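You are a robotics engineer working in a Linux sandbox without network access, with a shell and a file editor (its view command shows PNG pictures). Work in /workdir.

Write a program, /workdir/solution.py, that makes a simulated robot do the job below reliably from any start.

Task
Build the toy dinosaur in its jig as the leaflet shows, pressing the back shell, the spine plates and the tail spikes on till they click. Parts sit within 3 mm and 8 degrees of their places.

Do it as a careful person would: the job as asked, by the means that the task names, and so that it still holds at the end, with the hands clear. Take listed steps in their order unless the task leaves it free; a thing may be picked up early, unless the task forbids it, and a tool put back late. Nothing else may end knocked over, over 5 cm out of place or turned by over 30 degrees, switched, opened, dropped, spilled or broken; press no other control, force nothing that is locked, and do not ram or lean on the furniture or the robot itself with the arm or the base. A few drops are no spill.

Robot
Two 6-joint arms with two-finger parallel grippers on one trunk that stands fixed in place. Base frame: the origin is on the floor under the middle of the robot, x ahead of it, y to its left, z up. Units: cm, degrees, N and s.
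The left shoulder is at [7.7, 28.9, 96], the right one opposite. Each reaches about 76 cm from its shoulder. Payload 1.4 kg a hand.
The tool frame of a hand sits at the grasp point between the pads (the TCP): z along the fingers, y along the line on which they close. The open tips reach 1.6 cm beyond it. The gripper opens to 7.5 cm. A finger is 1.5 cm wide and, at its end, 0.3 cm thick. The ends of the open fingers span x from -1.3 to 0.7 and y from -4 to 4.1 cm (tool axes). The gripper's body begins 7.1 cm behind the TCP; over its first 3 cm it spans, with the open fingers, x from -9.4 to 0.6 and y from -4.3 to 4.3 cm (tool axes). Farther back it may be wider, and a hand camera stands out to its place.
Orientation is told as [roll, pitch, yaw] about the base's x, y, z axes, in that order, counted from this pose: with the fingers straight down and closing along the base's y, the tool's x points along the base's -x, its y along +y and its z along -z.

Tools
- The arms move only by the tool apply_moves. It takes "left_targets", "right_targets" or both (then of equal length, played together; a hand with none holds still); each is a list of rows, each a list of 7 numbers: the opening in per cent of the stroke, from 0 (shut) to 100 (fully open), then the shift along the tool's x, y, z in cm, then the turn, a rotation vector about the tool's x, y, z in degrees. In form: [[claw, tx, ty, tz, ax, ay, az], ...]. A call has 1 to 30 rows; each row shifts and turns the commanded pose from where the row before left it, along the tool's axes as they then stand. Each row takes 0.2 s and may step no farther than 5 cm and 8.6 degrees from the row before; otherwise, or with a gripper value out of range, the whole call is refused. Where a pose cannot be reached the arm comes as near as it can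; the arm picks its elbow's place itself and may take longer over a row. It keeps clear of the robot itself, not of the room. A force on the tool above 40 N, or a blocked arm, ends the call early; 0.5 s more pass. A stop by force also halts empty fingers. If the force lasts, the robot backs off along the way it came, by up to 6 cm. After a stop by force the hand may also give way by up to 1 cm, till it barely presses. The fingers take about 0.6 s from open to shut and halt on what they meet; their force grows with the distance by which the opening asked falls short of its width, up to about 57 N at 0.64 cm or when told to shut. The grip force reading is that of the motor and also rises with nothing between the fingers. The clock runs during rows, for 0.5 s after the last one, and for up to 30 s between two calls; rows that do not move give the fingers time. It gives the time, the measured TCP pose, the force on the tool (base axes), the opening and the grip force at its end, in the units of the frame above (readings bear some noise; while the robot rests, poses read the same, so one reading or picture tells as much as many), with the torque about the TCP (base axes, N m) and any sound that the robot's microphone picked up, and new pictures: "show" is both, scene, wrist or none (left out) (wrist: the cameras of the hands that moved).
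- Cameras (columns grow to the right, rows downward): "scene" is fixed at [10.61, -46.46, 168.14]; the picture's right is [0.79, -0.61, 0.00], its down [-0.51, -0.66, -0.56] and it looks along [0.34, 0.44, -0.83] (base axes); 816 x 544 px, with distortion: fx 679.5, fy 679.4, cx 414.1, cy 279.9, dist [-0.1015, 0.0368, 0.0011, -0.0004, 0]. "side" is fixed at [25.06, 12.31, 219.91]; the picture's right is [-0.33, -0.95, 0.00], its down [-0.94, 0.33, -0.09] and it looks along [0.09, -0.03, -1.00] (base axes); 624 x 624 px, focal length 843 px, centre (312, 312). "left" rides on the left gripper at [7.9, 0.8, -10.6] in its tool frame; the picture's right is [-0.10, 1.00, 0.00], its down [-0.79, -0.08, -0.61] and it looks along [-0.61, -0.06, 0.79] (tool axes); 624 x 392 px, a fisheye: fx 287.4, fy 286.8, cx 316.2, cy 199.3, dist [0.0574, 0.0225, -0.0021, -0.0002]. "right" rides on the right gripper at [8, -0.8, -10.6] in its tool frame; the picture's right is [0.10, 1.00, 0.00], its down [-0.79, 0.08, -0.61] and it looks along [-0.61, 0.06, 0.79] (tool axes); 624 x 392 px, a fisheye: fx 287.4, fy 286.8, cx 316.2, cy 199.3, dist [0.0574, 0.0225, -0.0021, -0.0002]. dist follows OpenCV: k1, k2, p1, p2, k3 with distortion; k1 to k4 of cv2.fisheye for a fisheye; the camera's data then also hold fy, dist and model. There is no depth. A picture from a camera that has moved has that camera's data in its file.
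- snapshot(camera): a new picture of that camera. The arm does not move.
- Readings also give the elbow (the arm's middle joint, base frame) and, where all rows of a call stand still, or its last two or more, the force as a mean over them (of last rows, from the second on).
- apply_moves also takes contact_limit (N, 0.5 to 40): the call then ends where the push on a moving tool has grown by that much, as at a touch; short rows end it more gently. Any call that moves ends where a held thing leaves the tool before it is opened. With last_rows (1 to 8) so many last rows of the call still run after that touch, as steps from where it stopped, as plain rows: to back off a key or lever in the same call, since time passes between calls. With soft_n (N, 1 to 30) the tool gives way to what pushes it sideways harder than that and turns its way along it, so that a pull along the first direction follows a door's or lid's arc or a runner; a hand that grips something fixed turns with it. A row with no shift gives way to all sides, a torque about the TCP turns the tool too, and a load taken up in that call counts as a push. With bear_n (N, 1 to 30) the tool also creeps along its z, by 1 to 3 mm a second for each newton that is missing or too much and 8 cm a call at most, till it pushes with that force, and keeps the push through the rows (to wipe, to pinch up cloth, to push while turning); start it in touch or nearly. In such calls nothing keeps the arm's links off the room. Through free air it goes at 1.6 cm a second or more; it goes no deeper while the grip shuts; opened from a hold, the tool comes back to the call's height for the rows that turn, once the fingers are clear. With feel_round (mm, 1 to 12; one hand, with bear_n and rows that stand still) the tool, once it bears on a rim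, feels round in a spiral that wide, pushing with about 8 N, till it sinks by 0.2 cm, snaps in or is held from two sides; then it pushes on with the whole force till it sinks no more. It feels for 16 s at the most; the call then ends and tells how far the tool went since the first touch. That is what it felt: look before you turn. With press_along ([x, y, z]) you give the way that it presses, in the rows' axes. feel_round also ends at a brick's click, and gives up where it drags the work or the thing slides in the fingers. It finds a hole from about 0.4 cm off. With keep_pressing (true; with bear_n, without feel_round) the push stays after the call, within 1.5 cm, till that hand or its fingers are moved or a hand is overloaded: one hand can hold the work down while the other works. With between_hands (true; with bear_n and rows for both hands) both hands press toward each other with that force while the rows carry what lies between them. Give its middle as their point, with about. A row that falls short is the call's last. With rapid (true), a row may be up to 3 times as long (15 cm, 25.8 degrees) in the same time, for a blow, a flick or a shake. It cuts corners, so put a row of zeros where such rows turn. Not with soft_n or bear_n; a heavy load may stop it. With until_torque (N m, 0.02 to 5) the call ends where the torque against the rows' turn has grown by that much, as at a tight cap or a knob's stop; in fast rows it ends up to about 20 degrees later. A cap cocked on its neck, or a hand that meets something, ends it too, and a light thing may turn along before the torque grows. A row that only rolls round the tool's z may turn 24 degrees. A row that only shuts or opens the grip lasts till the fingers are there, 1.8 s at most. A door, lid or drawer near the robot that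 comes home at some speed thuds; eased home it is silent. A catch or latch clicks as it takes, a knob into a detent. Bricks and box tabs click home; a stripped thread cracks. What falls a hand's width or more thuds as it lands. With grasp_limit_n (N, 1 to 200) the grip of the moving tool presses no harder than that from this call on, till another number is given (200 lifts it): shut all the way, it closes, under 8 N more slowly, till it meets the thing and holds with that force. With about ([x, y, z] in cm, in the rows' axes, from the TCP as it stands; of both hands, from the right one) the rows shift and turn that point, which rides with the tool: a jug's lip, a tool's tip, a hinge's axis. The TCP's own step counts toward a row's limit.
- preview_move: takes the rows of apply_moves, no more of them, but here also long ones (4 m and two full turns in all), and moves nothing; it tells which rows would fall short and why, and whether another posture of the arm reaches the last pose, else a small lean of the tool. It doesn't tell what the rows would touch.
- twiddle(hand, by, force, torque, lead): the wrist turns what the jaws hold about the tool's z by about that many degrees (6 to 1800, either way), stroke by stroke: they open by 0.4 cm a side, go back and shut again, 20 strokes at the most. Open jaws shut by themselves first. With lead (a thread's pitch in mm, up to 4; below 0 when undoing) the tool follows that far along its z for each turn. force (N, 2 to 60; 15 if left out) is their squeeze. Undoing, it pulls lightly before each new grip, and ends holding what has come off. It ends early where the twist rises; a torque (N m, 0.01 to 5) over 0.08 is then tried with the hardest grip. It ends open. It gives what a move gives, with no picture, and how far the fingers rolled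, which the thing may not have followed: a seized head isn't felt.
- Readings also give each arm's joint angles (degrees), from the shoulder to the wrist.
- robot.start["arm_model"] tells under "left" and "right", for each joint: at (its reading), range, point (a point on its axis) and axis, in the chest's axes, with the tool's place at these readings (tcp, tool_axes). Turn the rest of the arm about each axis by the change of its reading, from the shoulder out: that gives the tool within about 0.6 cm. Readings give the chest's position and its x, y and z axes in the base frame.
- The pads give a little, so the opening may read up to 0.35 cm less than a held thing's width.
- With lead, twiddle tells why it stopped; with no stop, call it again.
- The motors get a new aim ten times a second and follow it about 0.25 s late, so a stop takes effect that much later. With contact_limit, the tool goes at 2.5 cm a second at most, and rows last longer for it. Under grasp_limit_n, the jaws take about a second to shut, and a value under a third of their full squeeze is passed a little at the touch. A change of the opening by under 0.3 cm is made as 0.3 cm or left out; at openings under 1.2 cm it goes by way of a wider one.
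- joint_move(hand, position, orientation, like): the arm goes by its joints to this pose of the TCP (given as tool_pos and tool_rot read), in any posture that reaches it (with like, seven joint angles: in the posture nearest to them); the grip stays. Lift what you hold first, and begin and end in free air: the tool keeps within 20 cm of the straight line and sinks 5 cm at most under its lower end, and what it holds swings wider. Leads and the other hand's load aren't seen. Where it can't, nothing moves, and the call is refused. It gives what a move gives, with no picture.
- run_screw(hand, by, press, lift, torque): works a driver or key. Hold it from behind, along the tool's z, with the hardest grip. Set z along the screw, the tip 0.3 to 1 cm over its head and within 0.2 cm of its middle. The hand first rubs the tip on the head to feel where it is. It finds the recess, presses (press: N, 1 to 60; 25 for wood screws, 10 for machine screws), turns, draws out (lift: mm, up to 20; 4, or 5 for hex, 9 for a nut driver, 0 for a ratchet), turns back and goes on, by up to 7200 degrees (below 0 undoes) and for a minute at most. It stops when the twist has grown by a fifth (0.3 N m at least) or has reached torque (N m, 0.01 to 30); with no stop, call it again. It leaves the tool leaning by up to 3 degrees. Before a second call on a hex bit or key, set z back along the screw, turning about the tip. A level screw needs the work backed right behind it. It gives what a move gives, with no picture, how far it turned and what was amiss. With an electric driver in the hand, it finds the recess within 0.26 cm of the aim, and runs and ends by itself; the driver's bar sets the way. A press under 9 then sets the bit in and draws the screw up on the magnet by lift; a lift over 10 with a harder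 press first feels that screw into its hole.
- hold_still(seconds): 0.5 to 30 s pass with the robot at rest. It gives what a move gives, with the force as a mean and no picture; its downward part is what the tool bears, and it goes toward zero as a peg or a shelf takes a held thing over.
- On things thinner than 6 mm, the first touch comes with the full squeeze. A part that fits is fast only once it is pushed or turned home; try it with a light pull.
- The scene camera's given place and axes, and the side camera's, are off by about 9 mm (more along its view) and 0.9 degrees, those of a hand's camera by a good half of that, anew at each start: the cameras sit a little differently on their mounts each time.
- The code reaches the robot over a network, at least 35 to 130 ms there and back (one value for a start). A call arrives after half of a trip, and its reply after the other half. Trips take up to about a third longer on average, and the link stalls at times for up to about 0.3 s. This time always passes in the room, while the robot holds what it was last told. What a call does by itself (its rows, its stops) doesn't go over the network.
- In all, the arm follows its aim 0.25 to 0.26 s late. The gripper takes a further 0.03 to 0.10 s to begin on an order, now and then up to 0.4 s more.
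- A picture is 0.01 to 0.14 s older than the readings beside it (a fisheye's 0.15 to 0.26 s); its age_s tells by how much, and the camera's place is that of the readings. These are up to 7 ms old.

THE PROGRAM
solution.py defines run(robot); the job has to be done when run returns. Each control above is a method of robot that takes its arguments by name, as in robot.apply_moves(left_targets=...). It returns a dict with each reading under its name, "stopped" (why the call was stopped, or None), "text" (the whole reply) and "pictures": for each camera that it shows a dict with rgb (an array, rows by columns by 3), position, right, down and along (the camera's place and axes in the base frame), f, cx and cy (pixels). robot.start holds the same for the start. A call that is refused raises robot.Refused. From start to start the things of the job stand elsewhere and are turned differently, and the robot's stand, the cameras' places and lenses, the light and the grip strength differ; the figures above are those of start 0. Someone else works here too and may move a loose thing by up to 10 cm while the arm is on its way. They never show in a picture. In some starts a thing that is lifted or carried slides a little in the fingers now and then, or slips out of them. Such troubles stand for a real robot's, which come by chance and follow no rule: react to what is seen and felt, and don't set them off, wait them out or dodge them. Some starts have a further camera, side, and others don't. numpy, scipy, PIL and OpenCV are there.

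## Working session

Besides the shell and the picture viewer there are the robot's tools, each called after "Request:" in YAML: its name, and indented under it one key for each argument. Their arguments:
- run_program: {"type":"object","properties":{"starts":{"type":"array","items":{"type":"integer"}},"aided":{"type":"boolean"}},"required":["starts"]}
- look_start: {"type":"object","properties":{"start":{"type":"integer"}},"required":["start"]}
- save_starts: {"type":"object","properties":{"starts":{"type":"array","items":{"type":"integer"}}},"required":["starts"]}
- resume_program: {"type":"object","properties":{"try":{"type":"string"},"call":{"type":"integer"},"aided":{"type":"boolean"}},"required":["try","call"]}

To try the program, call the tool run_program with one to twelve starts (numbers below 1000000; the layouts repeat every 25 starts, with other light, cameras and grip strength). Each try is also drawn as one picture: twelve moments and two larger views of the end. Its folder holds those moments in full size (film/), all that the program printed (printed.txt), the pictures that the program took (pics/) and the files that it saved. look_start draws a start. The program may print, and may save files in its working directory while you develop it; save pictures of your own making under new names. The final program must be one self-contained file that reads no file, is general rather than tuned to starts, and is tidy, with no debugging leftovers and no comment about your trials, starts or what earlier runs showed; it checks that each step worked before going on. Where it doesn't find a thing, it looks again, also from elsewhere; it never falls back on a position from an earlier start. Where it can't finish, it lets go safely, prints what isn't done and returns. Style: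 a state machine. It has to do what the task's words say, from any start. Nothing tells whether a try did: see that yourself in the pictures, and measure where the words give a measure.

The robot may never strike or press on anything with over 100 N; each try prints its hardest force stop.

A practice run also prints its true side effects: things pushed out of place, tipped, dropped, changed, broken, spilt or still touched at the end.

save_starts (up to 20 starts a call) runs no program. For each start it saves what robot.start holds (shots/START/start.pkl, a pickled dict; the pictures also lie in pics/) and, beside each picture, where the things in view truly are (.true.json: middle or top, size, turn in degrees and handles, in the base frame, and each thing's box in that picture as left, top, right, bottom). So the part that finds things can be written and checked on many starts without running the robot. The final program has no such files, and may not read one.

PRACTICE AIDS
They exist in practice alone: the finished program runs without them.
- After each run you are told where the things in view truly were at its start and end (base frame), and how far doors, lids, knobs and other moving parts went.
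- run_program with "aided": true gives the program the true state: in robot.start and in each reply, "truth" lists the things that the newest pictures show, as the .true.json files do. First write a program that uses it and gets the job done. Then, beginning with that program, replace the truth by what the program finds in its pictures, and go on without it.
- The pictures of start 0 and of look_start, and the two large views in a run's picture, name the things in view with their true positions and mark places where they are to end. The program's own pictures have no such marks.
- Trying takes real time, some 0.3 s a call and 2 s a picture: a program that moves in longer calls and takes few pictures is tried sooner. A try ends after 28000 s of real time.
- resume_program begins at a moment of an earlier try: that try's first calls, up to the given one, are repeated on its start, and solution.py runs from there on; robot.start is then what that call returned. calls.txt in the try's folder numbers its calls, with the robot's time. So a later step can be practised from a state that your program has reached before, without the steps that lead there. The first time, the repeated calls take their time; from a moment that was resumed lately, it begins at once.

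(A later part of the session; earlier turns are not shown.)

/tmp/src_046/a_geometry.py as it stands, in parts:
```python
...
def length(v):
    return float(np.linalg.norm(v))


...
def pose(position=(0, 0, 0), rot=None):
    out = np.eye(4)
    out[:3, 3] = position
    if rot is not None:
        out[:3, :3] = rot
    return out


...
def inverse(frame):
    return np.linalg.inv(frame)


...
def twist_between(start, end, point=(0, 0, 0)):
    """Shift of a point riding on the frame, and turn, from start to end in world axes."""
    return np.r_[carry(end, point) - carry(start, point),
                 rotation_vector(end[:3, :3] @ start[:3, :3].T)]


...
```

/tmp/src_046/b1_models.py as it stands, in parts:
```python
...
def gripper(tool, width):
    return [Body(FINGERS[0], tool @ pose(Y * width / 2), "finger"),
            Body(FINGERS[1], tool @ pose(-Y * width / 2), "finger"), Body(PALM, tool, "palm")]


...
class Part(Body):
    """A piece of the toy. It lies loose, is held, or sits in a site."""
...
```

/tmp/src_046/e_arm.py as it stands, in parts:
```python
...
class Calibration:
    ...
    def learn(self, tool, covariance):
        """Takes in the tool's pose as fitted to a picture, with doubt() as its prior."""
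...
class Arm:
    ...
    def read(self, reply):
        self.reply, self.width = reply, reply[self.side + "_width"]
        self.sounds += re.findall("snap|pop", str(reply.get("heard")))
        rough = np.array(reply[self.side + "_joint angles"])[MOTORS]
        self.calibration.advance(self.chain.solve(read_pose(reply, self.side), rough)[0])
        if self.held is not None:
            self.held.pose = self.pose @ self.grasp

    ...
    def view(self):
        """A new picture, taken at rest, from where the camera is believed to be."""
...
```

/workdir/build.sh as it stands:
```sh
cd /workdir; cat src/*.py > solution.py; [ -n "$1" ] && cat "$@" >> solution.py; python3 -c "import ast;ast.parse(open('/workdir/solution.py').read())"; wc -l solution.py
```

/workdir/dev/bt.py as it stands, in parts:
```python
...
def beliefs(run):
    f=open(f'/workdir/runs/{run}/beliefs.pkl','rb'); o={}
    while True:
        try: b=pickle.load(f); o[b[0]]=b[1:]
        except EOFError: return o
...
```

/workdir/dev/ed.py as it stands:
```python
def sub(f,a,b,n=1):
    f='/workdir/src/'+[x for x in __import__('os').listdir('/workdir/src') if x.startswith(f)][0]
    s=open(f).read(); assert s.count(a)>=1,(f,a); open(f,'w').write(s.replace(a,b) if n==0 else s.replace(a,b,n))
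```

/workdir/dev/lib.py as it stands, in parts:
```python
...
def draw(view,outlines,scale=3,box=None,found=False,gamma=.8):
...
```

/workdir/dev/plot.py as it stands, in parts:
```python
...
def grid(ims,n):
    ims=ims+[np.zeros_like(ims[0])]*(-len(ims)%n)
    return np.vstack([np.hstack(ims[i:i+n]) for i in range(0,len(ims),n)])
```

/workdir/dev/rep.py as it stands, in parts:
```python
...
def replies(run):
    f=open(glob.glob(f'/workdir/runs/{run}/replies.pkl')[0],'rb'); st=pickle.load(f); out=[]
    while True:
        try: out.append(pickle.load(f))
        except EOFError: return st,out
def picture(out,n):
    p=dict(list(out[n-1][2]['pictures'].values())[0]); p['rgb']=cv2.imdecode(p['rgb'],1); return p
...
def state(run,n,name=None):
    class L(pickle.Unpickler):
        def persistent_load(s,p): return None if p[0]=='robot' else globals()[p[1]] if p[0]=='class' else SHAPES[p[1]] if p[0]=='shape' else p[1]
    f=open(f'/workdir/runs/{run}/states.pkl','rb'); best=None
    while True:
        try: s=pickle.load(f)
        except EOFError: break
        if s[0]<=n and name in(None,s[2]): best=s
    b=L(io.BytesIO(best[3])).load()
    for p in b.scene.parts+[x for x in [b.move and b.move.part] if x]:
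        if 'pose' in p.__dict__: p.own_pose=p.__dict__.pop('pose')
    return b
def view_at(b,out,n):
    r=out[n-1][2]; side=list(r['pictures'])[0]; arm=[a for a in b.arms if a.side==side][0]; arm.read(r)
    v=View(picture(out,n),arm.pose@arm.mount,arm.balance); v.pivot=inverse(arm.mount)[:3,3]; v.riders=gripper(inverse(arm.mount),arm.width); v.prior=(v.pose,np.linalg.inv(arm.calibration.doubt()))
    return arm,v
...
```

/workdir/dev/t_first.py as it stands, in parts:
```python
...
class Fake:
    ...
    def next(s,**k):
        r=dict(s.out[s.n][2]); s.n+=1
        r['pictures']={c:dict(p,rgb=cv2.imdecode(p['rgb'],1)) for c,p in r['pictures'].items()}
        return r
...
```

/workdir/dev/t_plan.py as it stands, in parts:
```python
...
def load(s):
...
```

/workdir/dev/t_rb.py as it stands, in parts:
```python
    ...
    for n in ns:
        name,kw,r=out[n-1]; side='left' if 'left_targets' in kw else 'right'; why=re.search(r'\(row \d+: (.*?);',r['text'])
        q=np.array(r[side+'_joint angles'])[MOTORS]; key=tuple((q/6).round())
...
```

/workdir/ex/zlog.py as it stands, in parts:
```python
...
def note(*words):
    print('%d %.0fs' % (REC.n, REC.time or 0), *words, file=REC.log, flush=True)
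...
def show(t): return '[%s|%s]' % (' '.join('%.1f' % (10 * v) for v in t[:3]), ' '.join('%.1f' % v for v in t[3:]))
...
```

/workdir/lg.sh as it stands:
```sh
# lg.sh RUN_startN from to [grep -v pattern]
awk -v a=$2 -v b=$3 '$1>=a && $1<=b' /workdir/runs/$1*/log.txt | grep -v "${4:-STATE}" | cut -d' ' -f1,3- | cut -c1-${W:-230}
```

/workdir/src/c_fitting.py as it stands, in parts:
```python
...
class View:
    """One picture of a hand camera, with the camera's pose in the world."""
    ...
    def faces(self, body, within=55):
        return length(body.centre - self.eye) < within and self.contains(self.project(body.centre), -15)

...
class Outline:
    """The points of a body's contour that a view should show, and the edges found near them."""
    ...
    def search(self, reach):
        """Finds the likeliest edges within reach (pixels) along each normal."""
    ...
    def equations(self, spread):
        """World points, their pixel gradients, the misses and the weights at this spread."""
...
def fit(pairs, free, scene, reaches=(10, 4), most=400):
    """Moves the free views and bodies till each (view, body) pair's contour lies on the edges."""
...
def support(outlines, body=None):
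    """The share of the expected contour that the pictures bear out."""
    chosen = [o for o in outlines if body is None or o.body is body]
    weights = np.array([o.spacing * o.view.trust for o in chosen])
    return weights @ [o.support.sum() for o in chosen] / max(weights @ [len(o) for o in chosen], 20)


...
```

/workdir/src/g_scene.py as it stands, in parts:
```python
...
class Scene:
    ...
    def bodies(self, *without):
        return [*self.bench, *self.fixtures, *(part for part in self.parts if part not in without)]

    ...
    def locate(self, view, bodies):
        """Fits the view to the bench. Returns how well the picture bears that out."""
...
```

```bash
cd /workdir && W=170 bash lg.sh 046_start99 0 50 | grep look | cut -c1-80; W=170 bash lg.sh 046_start99 117 625 | grep -E "seat |EXAM|PLAN|look#.* \[[-0-9.]+ -?([2-9]|[1-9][0-9])\." | cut -c1-130 | tail -42; ls dev/*.py | tr '\n' ' '
```

```text
11  look#11 0.73 [-8.8 -5.1 4.0|-2.3 -4.8 2.0]
12  look#12 0.69 [-0.0 -0.0 0.0|-0.0 -0.0 0.0]
23  look#23 0.77 [-5.9 5.8 3.8|0.6 -1.8 1.1]
24  look#24 0.79 [-0.0 -0.0 0.0|0.0 -0.0 0.0]
28  look#28 0.71 [1.2 0.8 -0.0|-0.2 -0.1 0.0]
31  look#31 0.80 [0.3 -0.1 0.7|-0.1 0.2 -0.0]
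34  look#34 0.84 [0.1 -0.4 -0.5|0.0 -0.0 0.0]
37  look#37 0.64 [-0.5 2.3 -2.1|0.0 -0.4 -0.1]
41  look#41 0.75 [1.0 -0.3 -1.5|0.1 -0.4 0.0]
44  look#44 0.82 [0.0 -1.8 1.4|0.1 0.1 -0.0]
47  look#47 0.76 [-1.3 -0.1 -2.0|-0.3 0.3 -0.1]
50  look#50 0.77 [-1.1 0.3 0.1|0.1 -0.1 0.1]
122  look#122 0.77 [-0.6 2.1 0.5|0.2 -0.1 0.4]
125   EXAMINE 2 0.50 [-0.0 -0.1 0.1|0.1 -0.0 0.1] [0.51 0.51 0.51 0.5  0.51 0.5  0.51 0.51 0.29]
153   seat [1.7 2.5 5.8|0.4 -0.4 0.2] axes [-0.  1. -0.]
190  look#190 0.80 [-0.0 2.0 -0.2|0.1 0.0 0.1]
190   seat [1.0 1.2 4.8|-0.1 0.2 0.2] axes [-0.  1. -0.]
219   seat [-2.3 -1.7 5.9|0.7 -0.7 -0.2] axes [ 0.  1. -0.]
228   EXAMINE 2 0.49 [-0.1 0.0 0.2|-0.0 -0.3 0.1] [0.49 0.5  0.5  0.5  0.51 0.5  0.5  0.5  0.26]
256   seat [-0.1 1.3 5.1|0.2 -0.3 2.0] axes [-0.  1. -0.]
288   seat [1.8 2.8 5.2|0.4 0.4 -0.2] axes [ 0.  1. -0.]
321  look#321 0.75 [-0.4 -2.0 0.3|-0.2 -0.0 -0.0]
321   seat [3.3 -5.7 8.6|1.3 -1.9 -0.4] axes [ 0.  1. -0.]
330   EXAMINE 2 0.51 [-0.1 0.0 0.1|0.1 -0.4 0.0] [0.51 0.5  0.5  0.51 0.5  0.5  0.51 0.5  0.27]
361   seat [-2.4 -1.5 6.1|0.8 -1.5 -0.0] axes [-0.  1. -0.]
368 REPLAN cost 4.2 to None [-10.5   0.    2.5]
391 PLAN belly shell right cost 0.2 from [-10.5   0.1   1.3] to belly shell [0. 0. 0.]  [[0.0, 1.0, 0.0], [0.26, 0.0, -0.97], [-0.
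400 PLAN belly shell left cost 0.5 from [-10.5  -1.4   1.3] to belly shell [0. 0. 0.]  [[0.0, -1.0, 0.0], [0.0, 0.0, -1.0], [-1.4,
410 PLAN belly shell left cost 0.5 from [-10.5   0.    1.3] to belly shell [0. 0. 0.]  [[0.0, -1.0, 0.0], [0.0, 0.0, -1.0], [1.6, 
455   seat [0.1 -2.3 4.8|-1.0 0.3 -0.2] axes [ 0.  1. -0.]
486   seat [0.3 -1.9 5.6|-0.3 0.3 -0.0] axes [ 0.  1. -0.]
496   EXAMINE 2 0.50 [0.1 0.1 0.0|-0.2 0.0 0.1] [0.5  0.5  0.5  0.5  0.49 0.5  0.5  0.5  0.31]
528   seat [1.2 2.6 4.8|0.4 -0.5 0.2] axes [-0.  1. -0.]
562   seat [-3.1 8.8 2.5|2.4 1.4 -0.7] axes [ 0.  1. -0.]
602  look#602 0.67 [-0.0 2.2 -0.2|0.1 0.1 0.1]
602   seat [-0.9 1.9 4.0|-0.2 -0.1 0.4] axes [-0.  1. -0.]
609  look#609 0.65 [0.0 0.5 -1.5|0.2 -0.0 0.0] | belly 0.57 [-0.8 2.1 0.2|-2.6 -0.6 0.4]
609 PLAN leg left cost 2.2 from [-6.  28.6  2.8] to leg [0. 0. 0.]  [[0.0, -1.0, 0.0], [-0.38, 0.0, -0.92], [1.59, 0.0, 5.35]]
612  look#612 0.62 [3.7 1.7 3.1|0.2 -0.7 0.1] | leg 0.80 [-0.4 10.3 0.3|-0.5 0.2 1.2]
622  look#622 0.61 [1.8 -2.0 1.9|-0.1 -0.4 -0.1] | leg 0.86 [-0.2 -4.1 0.1|0.1 0.0 -0.6]
dev/an1.py dev/an10.py dev/an11.py dev/an12.py dev/an13.py dev/an2.py dev/an3.py dev/an4.py dev/an5.py dev/an6.py dev/an7.py dev/an8.py dev/an9.py dev/ba.py dev/beam.py dev/beam2.py dev/blk.py dev/bt.py dev/c_plot.py dev/c_samples.py dev/c_samples2.py dev/cal1.py dev/cal2.py dev/cap.py dev/crop.py dev/dbg1.py dev/dbg2.py dev/dbg3.py dev/dbg4.py dev/dbg5.py dev/dbg6.py dev/e1.py dev/ed.py dev/ent.py dev/ev.py dev/fin.py dev/hostdata.py dev/hostshow.py dev/leaf.py dev/leaf2.py dev/leaf3.py dev/leaf4.py dev/leaf5.py dev/lib.py dev/lint.py dev/m_finger.py dev/m_parts.py dev/m_static.py dev/mkscenes.py dev/mv.py dev/mv2.py dev/ov.py dev/plot.py dev/reach1.py dev/red.py dev/rep.py dev/room1.py dev/room2.py dev/room3.py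 dev/statics.py dev/surv.py dev/t_92.py dev/t_ct.py dev/t_en.py dev/t_ex.py dev/t_ex2.py dev/t_ex3.py dev/t_find.py dev/t_find2.py dev/t_first.py dev/t_first2.py dev/t_fl.py dev/t_fl2.py dev/t_fl3.py dev/t_flat.py dev/t_grasp.py dev/t_gy.py dev/t_ho.py dev/t_host.py dev/t_host2.py dev/t_ht.py dev/t_ht2.py dev/t_ik.py dev/t_jig.py dev/t_leaf.py dev/t_leg.py dev/t_lift.py dev/t_ly.py dev/t_nm.py dev/t_nw.py dev/t_osc.py dev/t_plan.py dev/t_pm.py dev/t_poke.py dev/t_q.py dev/t_rb.py dev/t_reach.py dev/t_rel.py dev/t_rl.py dev/t_roll.py dev/t_route.py dev/t_rp.py dev/t_rt.py dev/t_se.py dev/t_sh.py dev/t_sp.py dev/t_sp2.py dev/t_sp3.py dev/t_st.py dev/t_sv.py dev/t_tilt.py dev/t_tr.py dev/t_why.py dev/t_why2.py dev/t_x.py dev/t_x2.py dev/t_x3.py dev/trk.py dev/truth.py dev/txt.py dev/why.py dev/zoom.py 
```

```bash
cd /workdir/dev && cat ov.py | head -20; cat plot.py | head -30; sed -n '/^def make_bench/,/^def make_leaflet/p' ../src/b1_models.py | head -40
```

```text
# ov.py RUN offset n [n..] : overlay of believed outlines (before the fit); BOX=x0,y0,x1,y1 optional
from rep import *
from plot import grid
run,off=sys.argv[1],int(sys.argv[2]); st,out=replies(run); ims=[]; box=tuple(map(int,os.environ.get('BOX','0,0,624,392').split(',')))
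for n in map(int,sys.argv[3:]):
    b=state(run,n+int(os.environ.get('AHEAD',0))); arm,v=view_at(b,out,n-off); B=b.scene.bodies()
    if os.environ.get('FIT'): print(n,b.scene.locate(v,B))
    os_=[o for o in (Outline(v,x,B) for x in b.scene.bench+b.scene.parts if v.faces(x,80) or x in b.scene.bench) if len(o)]
    for o in os_: o.search(4); o.equations(1.5)
    im=draw(v,os_,700/(box[2]-box[0]),box); cv2.putText(im,str(n),(4,16),0,.6,(0,0,255),2); ims.append(im)
cv2.imwrite('/workdir/v/a.png',grid(ims,2))
import numpy as np,cv2
def plot(series,w=520,h=200,title='',x=None,lim=None):
    im=np.full((h,w,3),255,np.uint8); S=[np.asarray(s,float) for s in series]
    lo,hi=lim or (min(np.nanmin(s) for s in S),max(np.nanmax(s) for s in S)); hi+=1e-9
    C=[(255,0,0),(0,0,255),(0,150,0),(0,140,255),(200,0,200),(0,0,0),(150,150,0)]
    f=lambda v:h-8-(v-lo)/(hi-lo)*(h-24)
    if lo<0<hi: cv2.line(im,(0,int(f(0))),(w,int(f(0))),(200,200,200))
    for s,c in zip(S,C):
        xs=np.arange(len(s)) if x is None else np.asarray(x,float); xs=6+(xs-xs.min())/(np.ptp(xs)+1e-9)*(w-12)
        cv2.polylines(im,[(np.c_[xs,f(s)]*16).astype(np.int32)],False,c,1,cv2.LINE_AA,4)
    cv2.putText(im,'%s [%.2f %.2f]'%(title,lo,hi),(4,12),0,.42,(0,0,0),1,cv2.LINE_AA); cv2.rectangle(im,(0,0),(w-1,h-1),(128,128,128)); return im
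def grid(ims,n):
    ims=ims+[np.zeros_like(ims[0])]*(-len(ims)%n)
    return np.vstack([np.hstack(ims[i:i+n]) for i in range(0,len(ims),n)])
def make_bench():
    """Jig, mat and racks. The origin lies on the mat under the cradle; the head end is +y."""
    jig = [(box(-2.6, 2.6, -6.87, 6.87, 1, 3.8), WHITE), (box(-5.44, 5.44, -19.46, 15.96, 0, 1), BLUE),
           (box(-4.71, -3.3, 10.22, 14.23, 1, 1.01), WHITE), (box(-4.71, -3.3, -18.02, -14.01, 1, 1.01), WHITE)]
    jig_rims = [(rectangle(-2.6, 2.6, -6.87, 6.87, 3.8), Z)]
    for half, y0, y1 in ((1.65, 11.04, 13.51), (2.19, -17.99, -14.33)):
        jig.append((box(-half, half, y0, y1, 1, 4.2), WHITE))
        jig += [(box(side * half, side * (half - 0.35), y0, y1, 4.2, 4.69), WHITE) for side in (1, -1)]
        top = rectangle(0.35 - half, half - 0.35, y0, y1, 4.2)
        jig_rims += [(top[:2], Z), (top[2:4], Z)]
    racks = [(3.5, 11.98, -42.75, -23.77), (-3, 0, -40.75, -24.76)]
    rack_rims = [(rectangle(*rack, 1.2), Z) for rack in racks]
    rack_rims += [(circle((-1.5, -38.76 + 4 * k, 1.2), 0.26), Z) for k in range(4)]
    mat = [(box(*MAT_EDGES, TABLE_Z, 0), MAT), (box(-17.04, -15.61, -45.78, -36.77, 0, 0.01), WHITE)]
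    return [Body(Shape(jig, jig_rims), np.eye(4), "jig"), Body(Shape(mat), np.eye(4), "mat"),
            Body(Shape([(box(*rack, 0, 1.2), WHITE) for rack in racks], rack_rims), np.eye(4), "racks")]


def make_leaflet(leeway=(0, 0, 0)):
```

```bash
cd /workdir/dev && cat > ov2.py <<'EOF'
# ov2.py RUN n.. : overlay at the believed poses after each look
from bt import *
from plot import grid
run=sys.argv[1]; B=beliefs(run); st,out=replies(run); out=[o for o in out if not isinstance(o[2],str)]; b=state(run,200); ims=[]
for n in map(int,sys.argv[2:]):
    side,tool,parts=B[n]; arm=[a for a in b.arms if a.side==side][0]; wd=out[n-1][2][side+'_width']
    v=View(picture(out,n),tool@arm.mount,arm.balance); v.riders=gripper(inverse(arm.mount),wd); v.screens=[arm.beam]
    P=[Part(p[0],p[1]) for p in parts]; bodies=b.scene.bench+b.scene.fixtures+P
    os_=[o for o in (Outline(v,x,bodies) for x in b.scene.bench+P if v.faces(x,80) or x in b.scene.bench) if len(o)]
    for o in os_: o.search(4); o.equations(1.5)
    im=draw(v,os_,700/624,(0,0,624,392)); cv2.putText(im,str(n),(4,16),0,.6,(0,0,255),2); ims.append(im)
cv2.imwrite('/workdir/v/a.png',grid(ims,2))
EOF
python3 ov2.py 046_start99 54 73 92 612
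```

```text
(no output)
```

View /workdir/v/a.png

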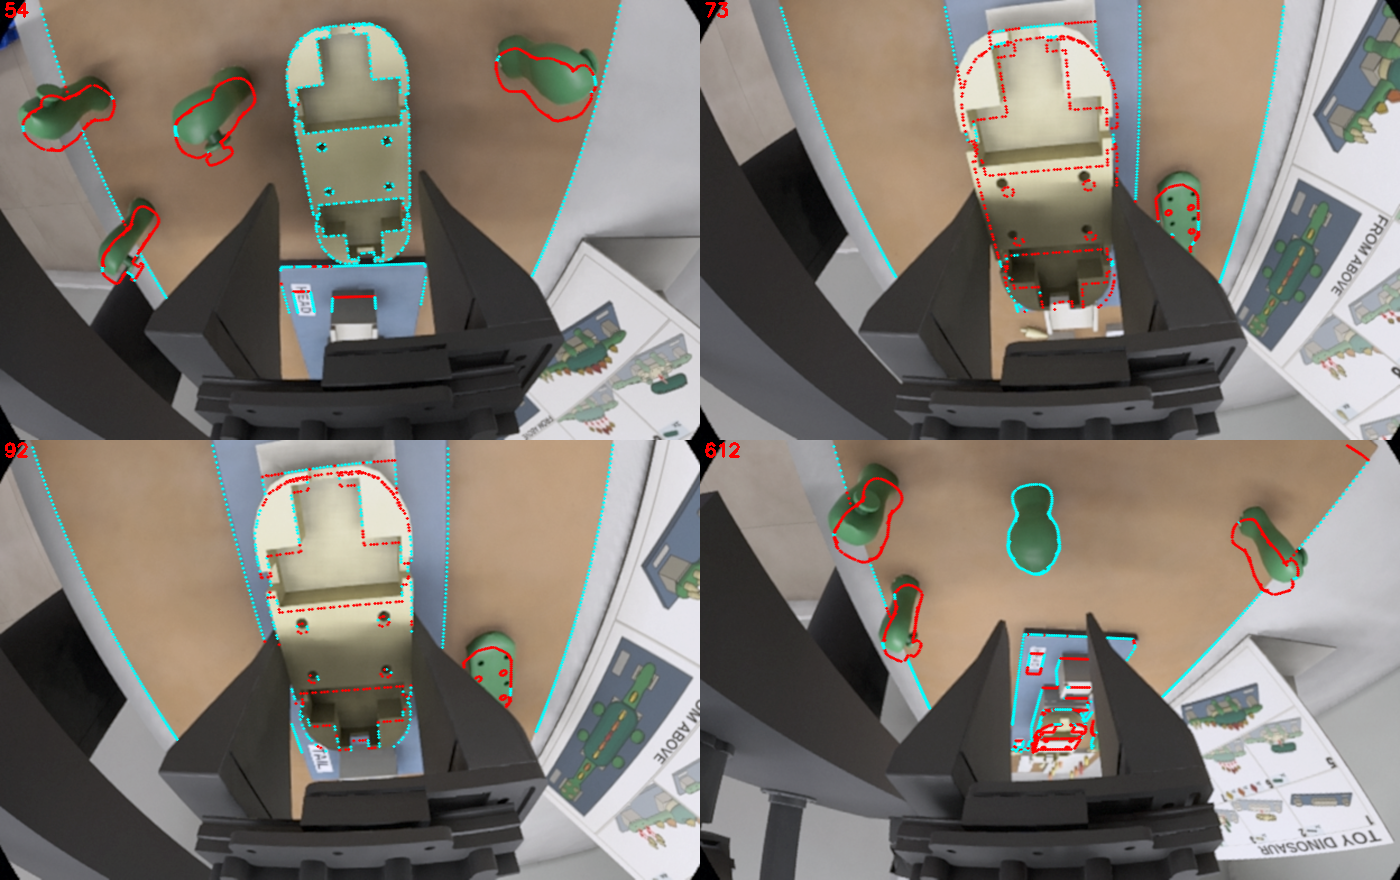

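```bash
cd /workdir && sed -n '/^def support/,$p' src/c_fitting.py; sed -n '/^def fit/,/^def support/p' src/c_fitting.py; cd dev; cat > t_big.py <<'EOF'
import glob,re,numpy as np
for f in sorted(glob.glob('/workdir/runs/04[56]_start*/log.txt')):
    o=[];N=0
    for l in open(f):
        m=re.search(r'look#(\d+) ([\d.]+) \[(.*?)\|',l)
        if m and int(m[1])>26:
            v=np.array(list(map(float,m[3].split()))); N+=1
            if np.abs(v).max()>4.5: o.append('%s(%.0f,%.0f,%.0f)'%(m[1],*v))
    print(f.split('/')[3],N,len(o),*o[:9])
EOF
python3 t_big.py
```

```text
def support(outlines, body=None):
    """The share of the expected contour that the pictures bear out."""
    chosen = [o for o in outlines if body is None or o.body is body]
    weights = np.array([o.spacing * o.view.trust for o in chosen])
    return weights @ [o.support.sum() for o in chosen] / max(weights @ [len(o) for o in chosen], 20)


def least_support(outlines):
    """The support of the edges that fix the level direction in which a fit is borne out least."""
    normals = np.vstack([np.zeros((0, 2)), *(unit(o.equations(0.8)[1][:, :2]) * np.sqrt(o.spacing) for o in outlines)])
    borne = normals.T * np.concatenate([[], *(o.support for o in outlines)]) @ normals
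    return np.linalg.eigvals(np.linalg.solve(normals.T @ normals + 10 * np.eye(2), borne)).real.min()


def pan_onto(view, bodies, scene, reach):
    """Turns the view by the shift of the whole picture that puts most contour on edges."""
    outlines = [o for o in (Outline(view, body, scene, 150) for body in bodies) if len(o)]
    if not outlines:
        return
    for outline in outlines:
        outline.search(reach)
    normals, found, pixels = (np.vstack([getattr(o, key) for o in outlines]) for key in ("normals", "found", "pixels"))
    scores = np.vstack([o.scores * o.spacing for o in outlines])
    shifts = np.array(list(itertools.product(np.arange(-reach, reach + 1, 2.0), repeat=2)))
    votes = (scores * np.exp(-0.5 * ((found - (shifts @ normals.T)[..., None]) / 4) ** 2)).max(2).sum(1)
    middle = pixels.mean(0)
    turn = np.degrees(np.cross(view.rays(middle + shifts[votes.argmax()]), view.rays(middle)))
    view.pose = twisted(view.pose, np.r_[0, 0, 0, turn], view.eye)
def fit(pairs, free, scene, reaches=(10, 4), most=400):
    """Moves the free views and bodies till each (view, body) pair's contour lies on the edges."""
    for reach in reaches:
        outlines = [o for o in (Outline(view, body, scene, most) for view, body in pairs) if len(o)]
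        for outline in outlines:
            outline.search(reach)
        for spread in np.geomspace(0.6 * reach, max(0.8, 0.12 * reach), 6):
            normal = adjust(outlines, free, spread)
    covariance = np.linalg.inv(normal)
    for k, item in enumerate(free):
        item.covariance = covariance[6 * k:6 * k + 6, 6 * k:6 * k + 6]
    return outlines


def support(outlines, body=None):
045_start85 239 0
045_start86 213 1 42(6,-2,2)
045_start87 248 0
045_start88 207 1 125(1,-1,6)
045_start89 208 1 111(5,2,1)
045_start90 270 1 42(-7,-0,-0)
045_start91 244 0
045_start92 345 1 41(8,-6,5)
045_start93 177 0
045_start94 223 0
045_start95 209 0
045_start96 368 1 41(-6,-1,2)
046_start100 243 0
046_start101 217 1 42(5,-3,3)
046_start102 388 3 41(6,-3,3) 79(-0,5,1) 130(5,2,-1)
046_start103 221 1 48(7,-4,3)
046_start104 225 0
046_start105 264 0
046_start106 242 1 41(8,-8,6)
046_start107 275 0
046_start108 376 1 47(2,3,5)
046_start97 294 0
046_start98 238 0
046_start99 325 9 54(0,8,-0) 714(-1,-11,-1) 723(-3,5,-0) 917(-1,-6,-1) 1054(-1,-5,0) 1213(5,-2,4) 2017(-3,-10,4) 2035(1,-5,5) 2604(-5,-3,-0)
```

```bash
cd /workdir/dev && python3 - <<'EOF'
from ed import sub
sub('g', '''    def expectation(self, part, view):
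''', '''    def confirm(self, view, bodies, landmarks):
        """Fits the view anew, led by these parts: by the bench alone, one edge may be taken for the next."""
        pairs, view.pose = [(view, body) for body in self.bench], view.prior[0]
        fit(pairs + [(view, part) for part in landmarks], [view], bodies, (12, 6, 4))
        return support(fit(pairs, [view], bodies, (3,)))

    def expectation(self, part, view):
''')
sub('g', '''        view.quality = self.locate(view, bodies)
''', '''        view.quality = self.locate(view, bodies)
        landmarks = [part for part in self.parts if part not in (arm.held, arm.partner.held) and view.faces(part)]
        if landmarks and length(twist_between(view.prior[0], view.pose, view.pivot)[:3]) > 0.45:
            note('  CONFIRM %.2f' % view.quality, show(twist_between(view.prior[0], view.pose, view.pivot)))  # dev
            view.quality = self.confirm(view, bodies, landmarks)
''')
EOF
cd .. && bash build.sh ex/zlog.py && cd dev && cat > t_cf.py <<'EOF'
from bt import *
for a in sys.argv[1:]:
    run,n=a.split(':'); n=int(n); st,out=replies(run); out=[o for o in out if not isinstance(o[2],str)]; B=beliefs(run)
    f=open(f'/workdir/runs/{run}/states.pkl','rb'); n0=0
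    while True:
        try: s=pickle.load(f)
        except EOFError: break
        if s[0]<n: n0=s[0]
    b=state(run,n0); sc=b.scene
    for k in range(n0+1,n+1):
        name,kw,r=out[k-1]; side='left' if 'left_targets' in kw or kw.get('hand')=='left' else 'right'; arm=[x for x in b.arms if x.side==side][0]
        if k not in B: arm.read(r); continue
        arm,v=view_at(b,out,k); v.screens=[arm.beam]; bodies=sc.bodies(); q=sc.locate(v,bodies); t=twist_between(v.prior[0],v.pose,v.pivot)
        if k==n:
            L=[p for p in sc.parts if p is not b.arms[0].held and p is not b.arms[1].held and v.faces(p)]; t0=time.time()
            q2=sc.confirm(v,bodies,L); print(a,'spread %.2f'%np.sqrt(np.diag(np.linalg.inv(v.prior[1]))).max(),'%.2f'%q,show(t),'->',len(L),'%.2f'%q2,show(twist_between(v.prior[0],v.pose,v.pivot)),'%.1fs'%(time.time()-t0))
        elif q>.45: arm.calibration.learn(v.pose@inverse(arm.mount),v.covariance)
EOF
python3 t_cf.py 046_start99:54 046_start99:612 046_start99:714 046_start99:723 046_start99:917 046_start99:1213 046_start99:2017 046_start102:79 046_start102:130 045_start89:111 045_start88:125 046_start97:107 046_start98:165
```

```text
2966 solution.py
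046_start99:54 spread 0.48 0.59 [0.2 7.6 -0.3|-0.2 0.0 0.0] -> 6 0.62 [0.3 0.3 0.3|-0.5 0.0 0.0] 0.2s
046_start99:612 spread 0.27 0.51 [3.6 2.0 3.1|0.1 -0.7 0.0] -> 5 0.63 [3.4 -4.6 4.3|-0.0 -0.7 -0.1] 0.2s
046_start99:714 spread 0.25 0.64 [-0.9 -11.3 -1.3|-0.7 -0.0 0.1] -> 12 0.45 [-0.6 -1.1 -1.4|-0.2 0.1 0.1] 0.3s
046_start99:723 spread 0.26 0.80 [-2.7 4.7 -0.2|0.2 0.3 0.2] -> 4 0.80 [-2.7 4.7 -0.2|0.2 0.3 0.2] 0.1s
046_start99:917 spread 0.22 0.68 [-1.3 -5.5 -0.7|-0.0 -0.1 -0.5] -> 5 0.69 [-1.3 -5.6 -0.6|-0.0 -0.1 -0.5] 0.2s
046_start99:1213 spread 0.23 0.65 [5.3 -2.1 3.6|-0.3 -0.8 0.2] -> 18 0.67 [5.3 -2.1 3.6|-0.3 -0.8 0.2] 0.4s
046_start99:2017 spread 0.25 0.66 [-2.6 -10.2 4.3|-0.6 0.1 0.1] -> 6 0.33 [-1.2 5.3 2.1|-0.2 1.1 -0.3] 0.2s
046_start102:79 spread 0.34 0.70 [-0.4 5.6 1.5|0.7 0.2 0.2] -> 5 0.60 [0.3 0.0 1.7|0.6 0.4 0.2] 0.2s
046_start102:130 spread 0.28 0.81 [5.2 2.0 -0.9|0.1 -0.7 -0.2] -> 3 0.78 [1.9 0.1 2.1|-0.0 -0.4 -0.1] 0.1s
045_start89:111 spread 0.55 0.88 [5.1 1.7 0.9|0.4 -0.3 -0.1] -> 3 0.89 [5.0 1.2 1.0|0.5 -0.3 -0.1] 0.1s
045_start88:125 spread 0.43 0.91 [1.5 -1.7 2.9|-0.3 -0.3 -0.1] -> 2 0.90 [1.5 -1.7 3.0|-0.3 -0.3 -0.1] 0.1s
046_start97:107 spread 0.30 0.76 [-0.7 -0.1 -0.8|0.0 0.0 0.2] -> 12 0.76 [-0.7 -0.1 -0.8|0.0 0.0 0.2] 0.3s
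046_start98:165 spread 0.21 0.80 [1.9 -0.0 -1.4|0.5 -0.1 -0.1] -> 3 0.74 [1.3 0.1 0.1|0.1 -0.1 -0.1] 0.1s
```

```bash
cd /workdir && grep -n "def confirm" -A60 src/g_scene.py && grep -n "def look" -A70 src/g_scene.py
```

```text
137:    def confirm(self, view, bodies, landmarks):
138-        """Fits the view anew, led by these parts: by the bench alone, one edge may be taken for the next."""
139-        pairs, view.pose = [(view, body) for body in self.bench], view.prior[0]
140-        fit(pairs + [(view, part) for part in landmarks], [view], bodies, (12, 6, 4))
141-        return support(fit(pairs, [view], bodies, (3,)))
142-
143-    def expectation(self, part, view):
144-        """The prior of a part's pose. Its height and tilt follow from what it rests on; a low view can't tell its range."""
145-        if part.site is not None:
146-            seat = part.site.pose if part.name in ("spike", *PLATES) else rolled(part.site.ideal, part.roll)
147-            shifts, turns = PLAY[part.name]
148-            return seat, stiffness(shifts + 0.003 * abs(part.roll) * Z, turns + 0.03 * abs(part.roll) * X)
149-        if part.lies_flat:
150-            sight = unit(part.centre - view.eye)
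151-            spread = [0.4 * sight[2] ** 2 + 0.01, 0.4, 0.015]
152-            return self.nearest_rest(part), stiffness(spread, [0.4, 0.4, 5], rotation(Z * heading(sight)))
153-        return part.pose, stiffness([0.3, 0.3, 0.08], 3)
154-
155-    def track(self, part, view, bodies):
156-        """Fits a known part, with all that is fast on it, to a view. It may have slid in its place, or rolled."""
157-        starts, fits, reaches = [part.pose], [], (10, 5)
158-        part.lies_flat = part.site is None and (part.lies_flat or self.seems_flat(part))
159-        if part.name == "spike" and part.lies_flat:
160-            rests = [self.nearest_rest(part, [down]) for down in RESTS[part.name]]
161-            starts += [rest @ pose(Y * roll) for rest in rests for roll in (0, -0.6, 0.6)]
162-        if part.site is not None:
163-            starts, reaches = [shifted(self.expectation(part, view)[0], Y * slide) for slide in (0, -0.2, 0.2)], (6, 4)
164-            if part.name in ("head", "tail"):
165-                starts += [rolled(part.site.ideal, angle) for angle in ROLLS if angle != part.roll]
166-        pairs, favoured = [(view, other) for other in self.parts if other.root is part], 1 if part.site is None else 3
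167-        for k, part.pose in enumerate(starts):
168-            far = abs(part.roll) > 40
169-            if k < favoured or part.site is None or max(found[0] for found in fits) < (0.5 if far else 0.85):
170-                part.prior = self.expectation(part, view)
171-                outlines = fit(pairs, [part], bodies, reaches)
172-                quality, contour = support(outlines), sum(len(outline) * outline.spacing for outline in outlines)
173-                bias = (0.08 if part.site is None else 0.03 + 4 / (contour + 10)) if k < favoured else -0.12 * far
174-                fits.append((quality + bias, quality, contour, part.pose, part.prior))
175-        _, part.quality, part.contour, part.pose, part.prior = max(fits, key=lambda found: found[0])
176-
177-    def refine(self, view, parts, bodies):
178-        """Fits these parts, those that they sit on, and the view itself."""
179-        hosts = [part.site.host.part for part in parts if part.root is part and part.site and part.site.host]
180-        before = {part.root: part.root.pose for part in (*hosts, *parts)}
181-        for part in before:
182-            self.track(part, view, bodies)
183-            if part.quality < 0.35:
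184-                part.pose = before[part]
185-        seen = [part for part in before if part.quality >= 0.35]
186-        if seen:
187-            pairs = [(view, body) for body in self.bench + [part for part in self.parts if part.root in seen]]
188-            view.quality = support(fit(pairs, [view, *seen], bodies, (4, 3)))
189-        return before  # dev
190-
191-    def has_moved(self, part, view, motion):
192-        """Whether a part, with all that is fast on it, fits a view better if it has moved like this."""
193-        before, pairs = part.pose, [(view, other) for other in self.parts if other.root is part]
194-        part.pose = motion @ before
195-        part.prior = (part.pose, stiffness([0.4, 0.4, 0.25], 6))
196-        quality = support(fit(pairs, [part], self.bodies(), (12, 6, 4)))
197-        note('  lifted? %.2f %.2f' % (part.quality, quality), show(twist_between(before, part.pose, part.pivot)))  # dev
212:    def look(self, arm, *parts):
213-        """Takes a picture, and corrects by it the poses of the hand and of these parts."""
214-        view, bodies = arm.view(), self.bodies() + gripper(arm.partner.pose, arm.partner.width)
215-        view.quality = self.locate(view, bodies)
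216-        landmarks = [part for part in self.parts if part not in (arm.held, arm.partner.held) and view.faces(part)]
217-        if landmarks and length(twist_between(view.prior[0], view.pose, view.pivot)[:3]) > 0.45:
218-            note('  CONFIRM %.2f' % view.quality, show(twist_between(view.prior[0], view.pose, view.pivot)))  # dev
219-            view.quality = self.confirm(view, bodies, landmarks)
220-        self.before = {part: part.pose for part in self.parts}  # dev
221-        self.refine(view, parts, bodies)
222-        prior = arm.pose  # dev
223-        if view.quality > 0.45:
224-            arm.calibration.learn(view.pose @ inverse(arm.mount), view.covariance)
225-        view.pose = arm.pose @ arm.mount
226-        belief(self, arm)  # dev
227-        note(' look#%d %.2f' % (pictures(), view.quality), show(twist_between(prior, arm.pose)), *('| %s %.2f %s' % (p.name, p.quality, show(twist_between(f, p.pose, p.pivot))) for p, f in self.before.items() if p in parts and p.root is p or p.root is p and p is not arm.held and np.abs(p.pose - f).max() > 1e-6))  # dev
228-        return view
229-
230-    def forget(self, part):
231-        self.last_seen.append(part.centre * [1, 1, 0])
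232-        part.move_to(part.pose)
233-        self.parts.remove(part)
234-
235-    def is_gone(self, view, part):
236-        """Whether a view plainly shows that a part is not where it was."""
237-        pixels = np.argwhere(cv2.erode(view.covered_by([part]), np.ones((3, 3))) & view.open_pixels)[:, ::-1]
238-        if len(pixels) < 60 or unit(view.eye - part.centre)[2] < 0.35:
239-            return False
240-        pixels = pixels[::len(pixels) // 200 + 1]
241-        free = first_hit([part, *self.bodies(part), *view.screens], view.eye, view.rays(pixels))[2] == 0
242-        colours = view.sample(pixels[None])[0, free]
243-        return free.mean() > 0.7 and np.maximum(paint_match(colours, part.paint), burnt(colours)).mean() < 0.2
244-
245-    def review(self, view, *without):
246-        """Forgets the loose parts that have been moved. Returns whether there were any."""
247-        gone = [part for part in self.parts
248-                if part not in without and not part.fixed and view.faces(part, 35) and self.is_gone(view, part)]
249-        for part in gone:
250-            note('GONE', part.name, part.centre)  # dev
251-            self.forget(part)
252-        return bool(gone)
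253-
254-    def balance_colours(self, arm, view):
255-        """Sets a camera's colour balance by the mat in one of its pictures."""
256-        points = flat(np.mgrid[-16:15:1.5, -46:38:1.5].reshape(2, -1).T)
257-        pixels = view.project(points)
258-        seen = view.contains(pixels) & (first_hit(self.bench + view.blockers, view.eye, unit(points - view.eye))[1] == MAT)
259-        arm.balance = arm.balance + np.median(chroma(view.sample(pixels[None, seen])[0]), 0) - MAT_CHROMA
```

```bash
cd /workdir && cat dev/t_cf.py && cat tidy.sh && cat dev/ed.py
```

```text
from bt import *
for a in sys.argv[1:]:
    run,n=a.split(':'); n=int(n); st,out=replies(run); out=[o for o in out if not isinstance(o[2],str)]; B=beliefs(run)
    f=open(f'/workdir/runs/{run}/states.pkl','rb'); n0=0
    while True:
        try: s=pickle.load(f)
        except EOFError: break
        if s[0]<n: n0=s[0]
    b=state(run,n0); sc=b.scene
    for k in range(n0+1,n+1):
        name,kw,r=out[k-1]; side='left' if 'left_targets' in kw or kw.get('hand')=='left' else 'right'; arm=[x for x in b.arms if x.side==side][0]
        if k not in B: arm.read(r); continue
        arm,v=view_at(b,out,k); v.screens=[arm.beam]; bodies=sc.bodies(); q=sc.locate(v,bodies); t=twist_between(v.prior[0],v.pose,v.pivot)
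        if k==n:
            L=[p for p in sc.parts if p is not b.arms[0].held and p is not b.arms[1].held and v.faces(p)]; t0=time.time()
            q2=sc.confirm(v,bodies,L); print(a,'spread %.2f'%np.sqrt(np.diag(np.linalg.inv(v.prior[1]))).max(),'%.2f'%q,show(t),'->',len(L),'%.2f'%q2,show(twist_between(v.prior[0],v.pose,v.pivot)),'%.1fs'%(time.time()-t0))
        elif q>.45: arm.calibration.learn(v.pose@inverse(arm.mount),v.covariance)
cd /workdir; cat src/*.py | grep -v '# dev$' > ${1:-solution.py}; python3 dev/lint.py ${1:-solution.py}
def sub(f,a,b,n=1):
    f='/workdir/src/'+[x for x in __import__('os').listdir('/workdir/src') if x.startswith(f)][0]
    s=open(f).read(); assert s.count(a)>=1,(f,a); open(f,'w').write(s.replace(a,b) if n==0 else s.replace(a,b,n))
```

```bash
cd /workdir/dev && python3 - <<'E'
from ed import sub
sub('g','''        pairs, view.pose = [(view, body) for body in self.bench], view.prior[0]
        fit(pairs + [(view, part) for part in landmarks], [view], bodies, (12, 6, 4))
        return support(fit(pairs, [view], bodies, (3,)))
''','''        first = view.pose, view.covariance
        pairs, view.pose = [(view, body) for body in self.bench], view.prior[0]
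        fit(pairs + [(view, part) for part in landmarks], [view], bodies, (12, 6, 4))
        quality = support(fit(pairs, [view], bodies, (3,)))
        if quality > view.quality - 0.05:
            view.quality = quality
        else:
            view.pose, view.covariance = first
''')
sub('g','view.quality = self.confirm(view, bodies, landmarks)','self.confirm(view, bodies, landmarks)')
E
sed -i 's/q2=sc.confirm(v,bodies,L);/v.quality=q; sc.confirm(v,bodies,L); q2=v.quality;/' t_cf.py; cd ..; bash build.sh ex/zlog.py; cd dev; timeout 300 python3 t_cf.py 046_start99:54 046_start99:714 046_start102:79; cd ..; grep -n "def locate" -A22 src/g_scene.py; grep -n "covariance" src/*.py
```

```text
2971 solution.py
046_start99:54 spread 0.48 0.59 [0.2 7.6 -0.3|-0.2 0.0 0.0] -> 6 0.62 [0.3 0.3 0.3|-0.5 0.0 0.0] 0.2s
046_start99:714 spread 0.25 0.64 [-0.9 -11.3 -1.3|-0.7 -0.0 0.1] -> 12 0.64 [-0.9 -11.3 -1.3|-0.7 -0.0 0.1] 0.3s
046_start102:79 spread 0.34 0.70 [-0.4 5.6 1.5|0.7 0.2 0.2] -> 5 0.70 [-0.4 5.6 1.5|0.7 0.2 0.2] 0.2s
120:    def locate(self, view, bodies):
121-        """Fits the view to the bench. Returns how well the picture bears that out."""
122-        pairs, start = [(view, body) for body in self.bench], view.pose
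123-        spread = np.sqrt(np.diag(np.linalg.inv(view.prior[1])))
124-        if spread.max() < 0.5:
125-            quality = support(fit(pairs, [view], bodies, (8, 4)))
126-            if quality > 0.45:
127-                return quality
128-        lost = spread[:3].max() > 1.2
129-        for shift in ROUND_ABOUT if lost else ROUND_ABOUT[:1]:
130-            view.pose = shifted(start, 3 * shift)
131-            pan_onto(view, self.bench, bodies, 20 if shift.any() else 50)
132-            quality = (least_support if lost else support)(fit(pairs, [view], bodies, (20, 10, 5, 4)))
133-            if quality > 0.45:
134-                break
135-        return quality
136-
137-    def confirm(self, view, bodies, landmarks):
138-        """Fits the view anew, led by these parts: by the bench alone, one edge may be taken for the next."""
139-        first = view.pose, view.covariance
140-        pairs, view.pose = [(view, body) for body in self.bench], view.prior[0]
141-        fit(pairs + [(view, part) for part in landmarks], [view], bodies, (12, 6, 4))
142-        quality = support(fit(pairs, [view], bodies, (3,)))
src/c_fitting.py:251:    covariance = np.linalg.inv(normal)
src/c_fitting.py:253:        item.covariance = covariance[6 * k:6 * k + 6, 6 * k:6 * k + 6]
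src/e_arm.py:29:        self.covariance = np.diag(np.r_[0.8, 0.8, 0.8, 3, 3, 3, self.DRIFT, 0, 0.01, 0.01, 0.02, 0.02, 0,
src/e_arm.py:65:        keep = np.ones(len(self.covariance))
src/e_arm.py:68:        self.covariance *= np.outer(keep, keep)
src/e_arm.py:69:        self.covariance[6:12, 6:12] += np.diag(self.DRIFT ** 2 * (1 - keep[6:12] ** 2))
src/e_arm.py:80:        """The covariance of the tool's pose."""
src/e_arm.py:82:        return sensitivity @ self.covariance @ sensitivity.T
src/e_arm.py:84:    def learn(self, tool, covariance):
src/e_arm.py:87:        gain = self.covariance @ self._sensitivity().T @ np.linalg.inv(doubt)
src/e_arm.py:88:        self.covariance -= gain @ (doubt - covariance) @ gain.T
src/e_arm.py:274:            self.mount, weights = view.pose, np.linalg.inv(view.covariance)
src/g_scene.py:139:        first = view.pose, view.covariance
src/g_scene.py:146:            view.pose, view.covariance = first
src/g_scene.py:229:            arm.calibration.learn(view.pose @ inverse(arm.mount), view.covariance)
```

```bash
cd /workdir && bash tidy.sh && wc -l solution.py && grep -n "dev\b\|note(\|open(\|pickle\|truth" solution.py | head; python3 -c "import ast;ast.parse(open('solution.py').read())"; cp solution.py /tmp/tidy_047.py; cp -r src /tmp/src_047; grep -n "print(" solution.py
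```

```text
unused top []
unused methods []
unused attrs set()
2854 lines; longest 129 ; over 125: 5
2854 solution.py
2849:        print("Not done: " + ", ".join(todo) if todo else "The dinosaur is built.")
```

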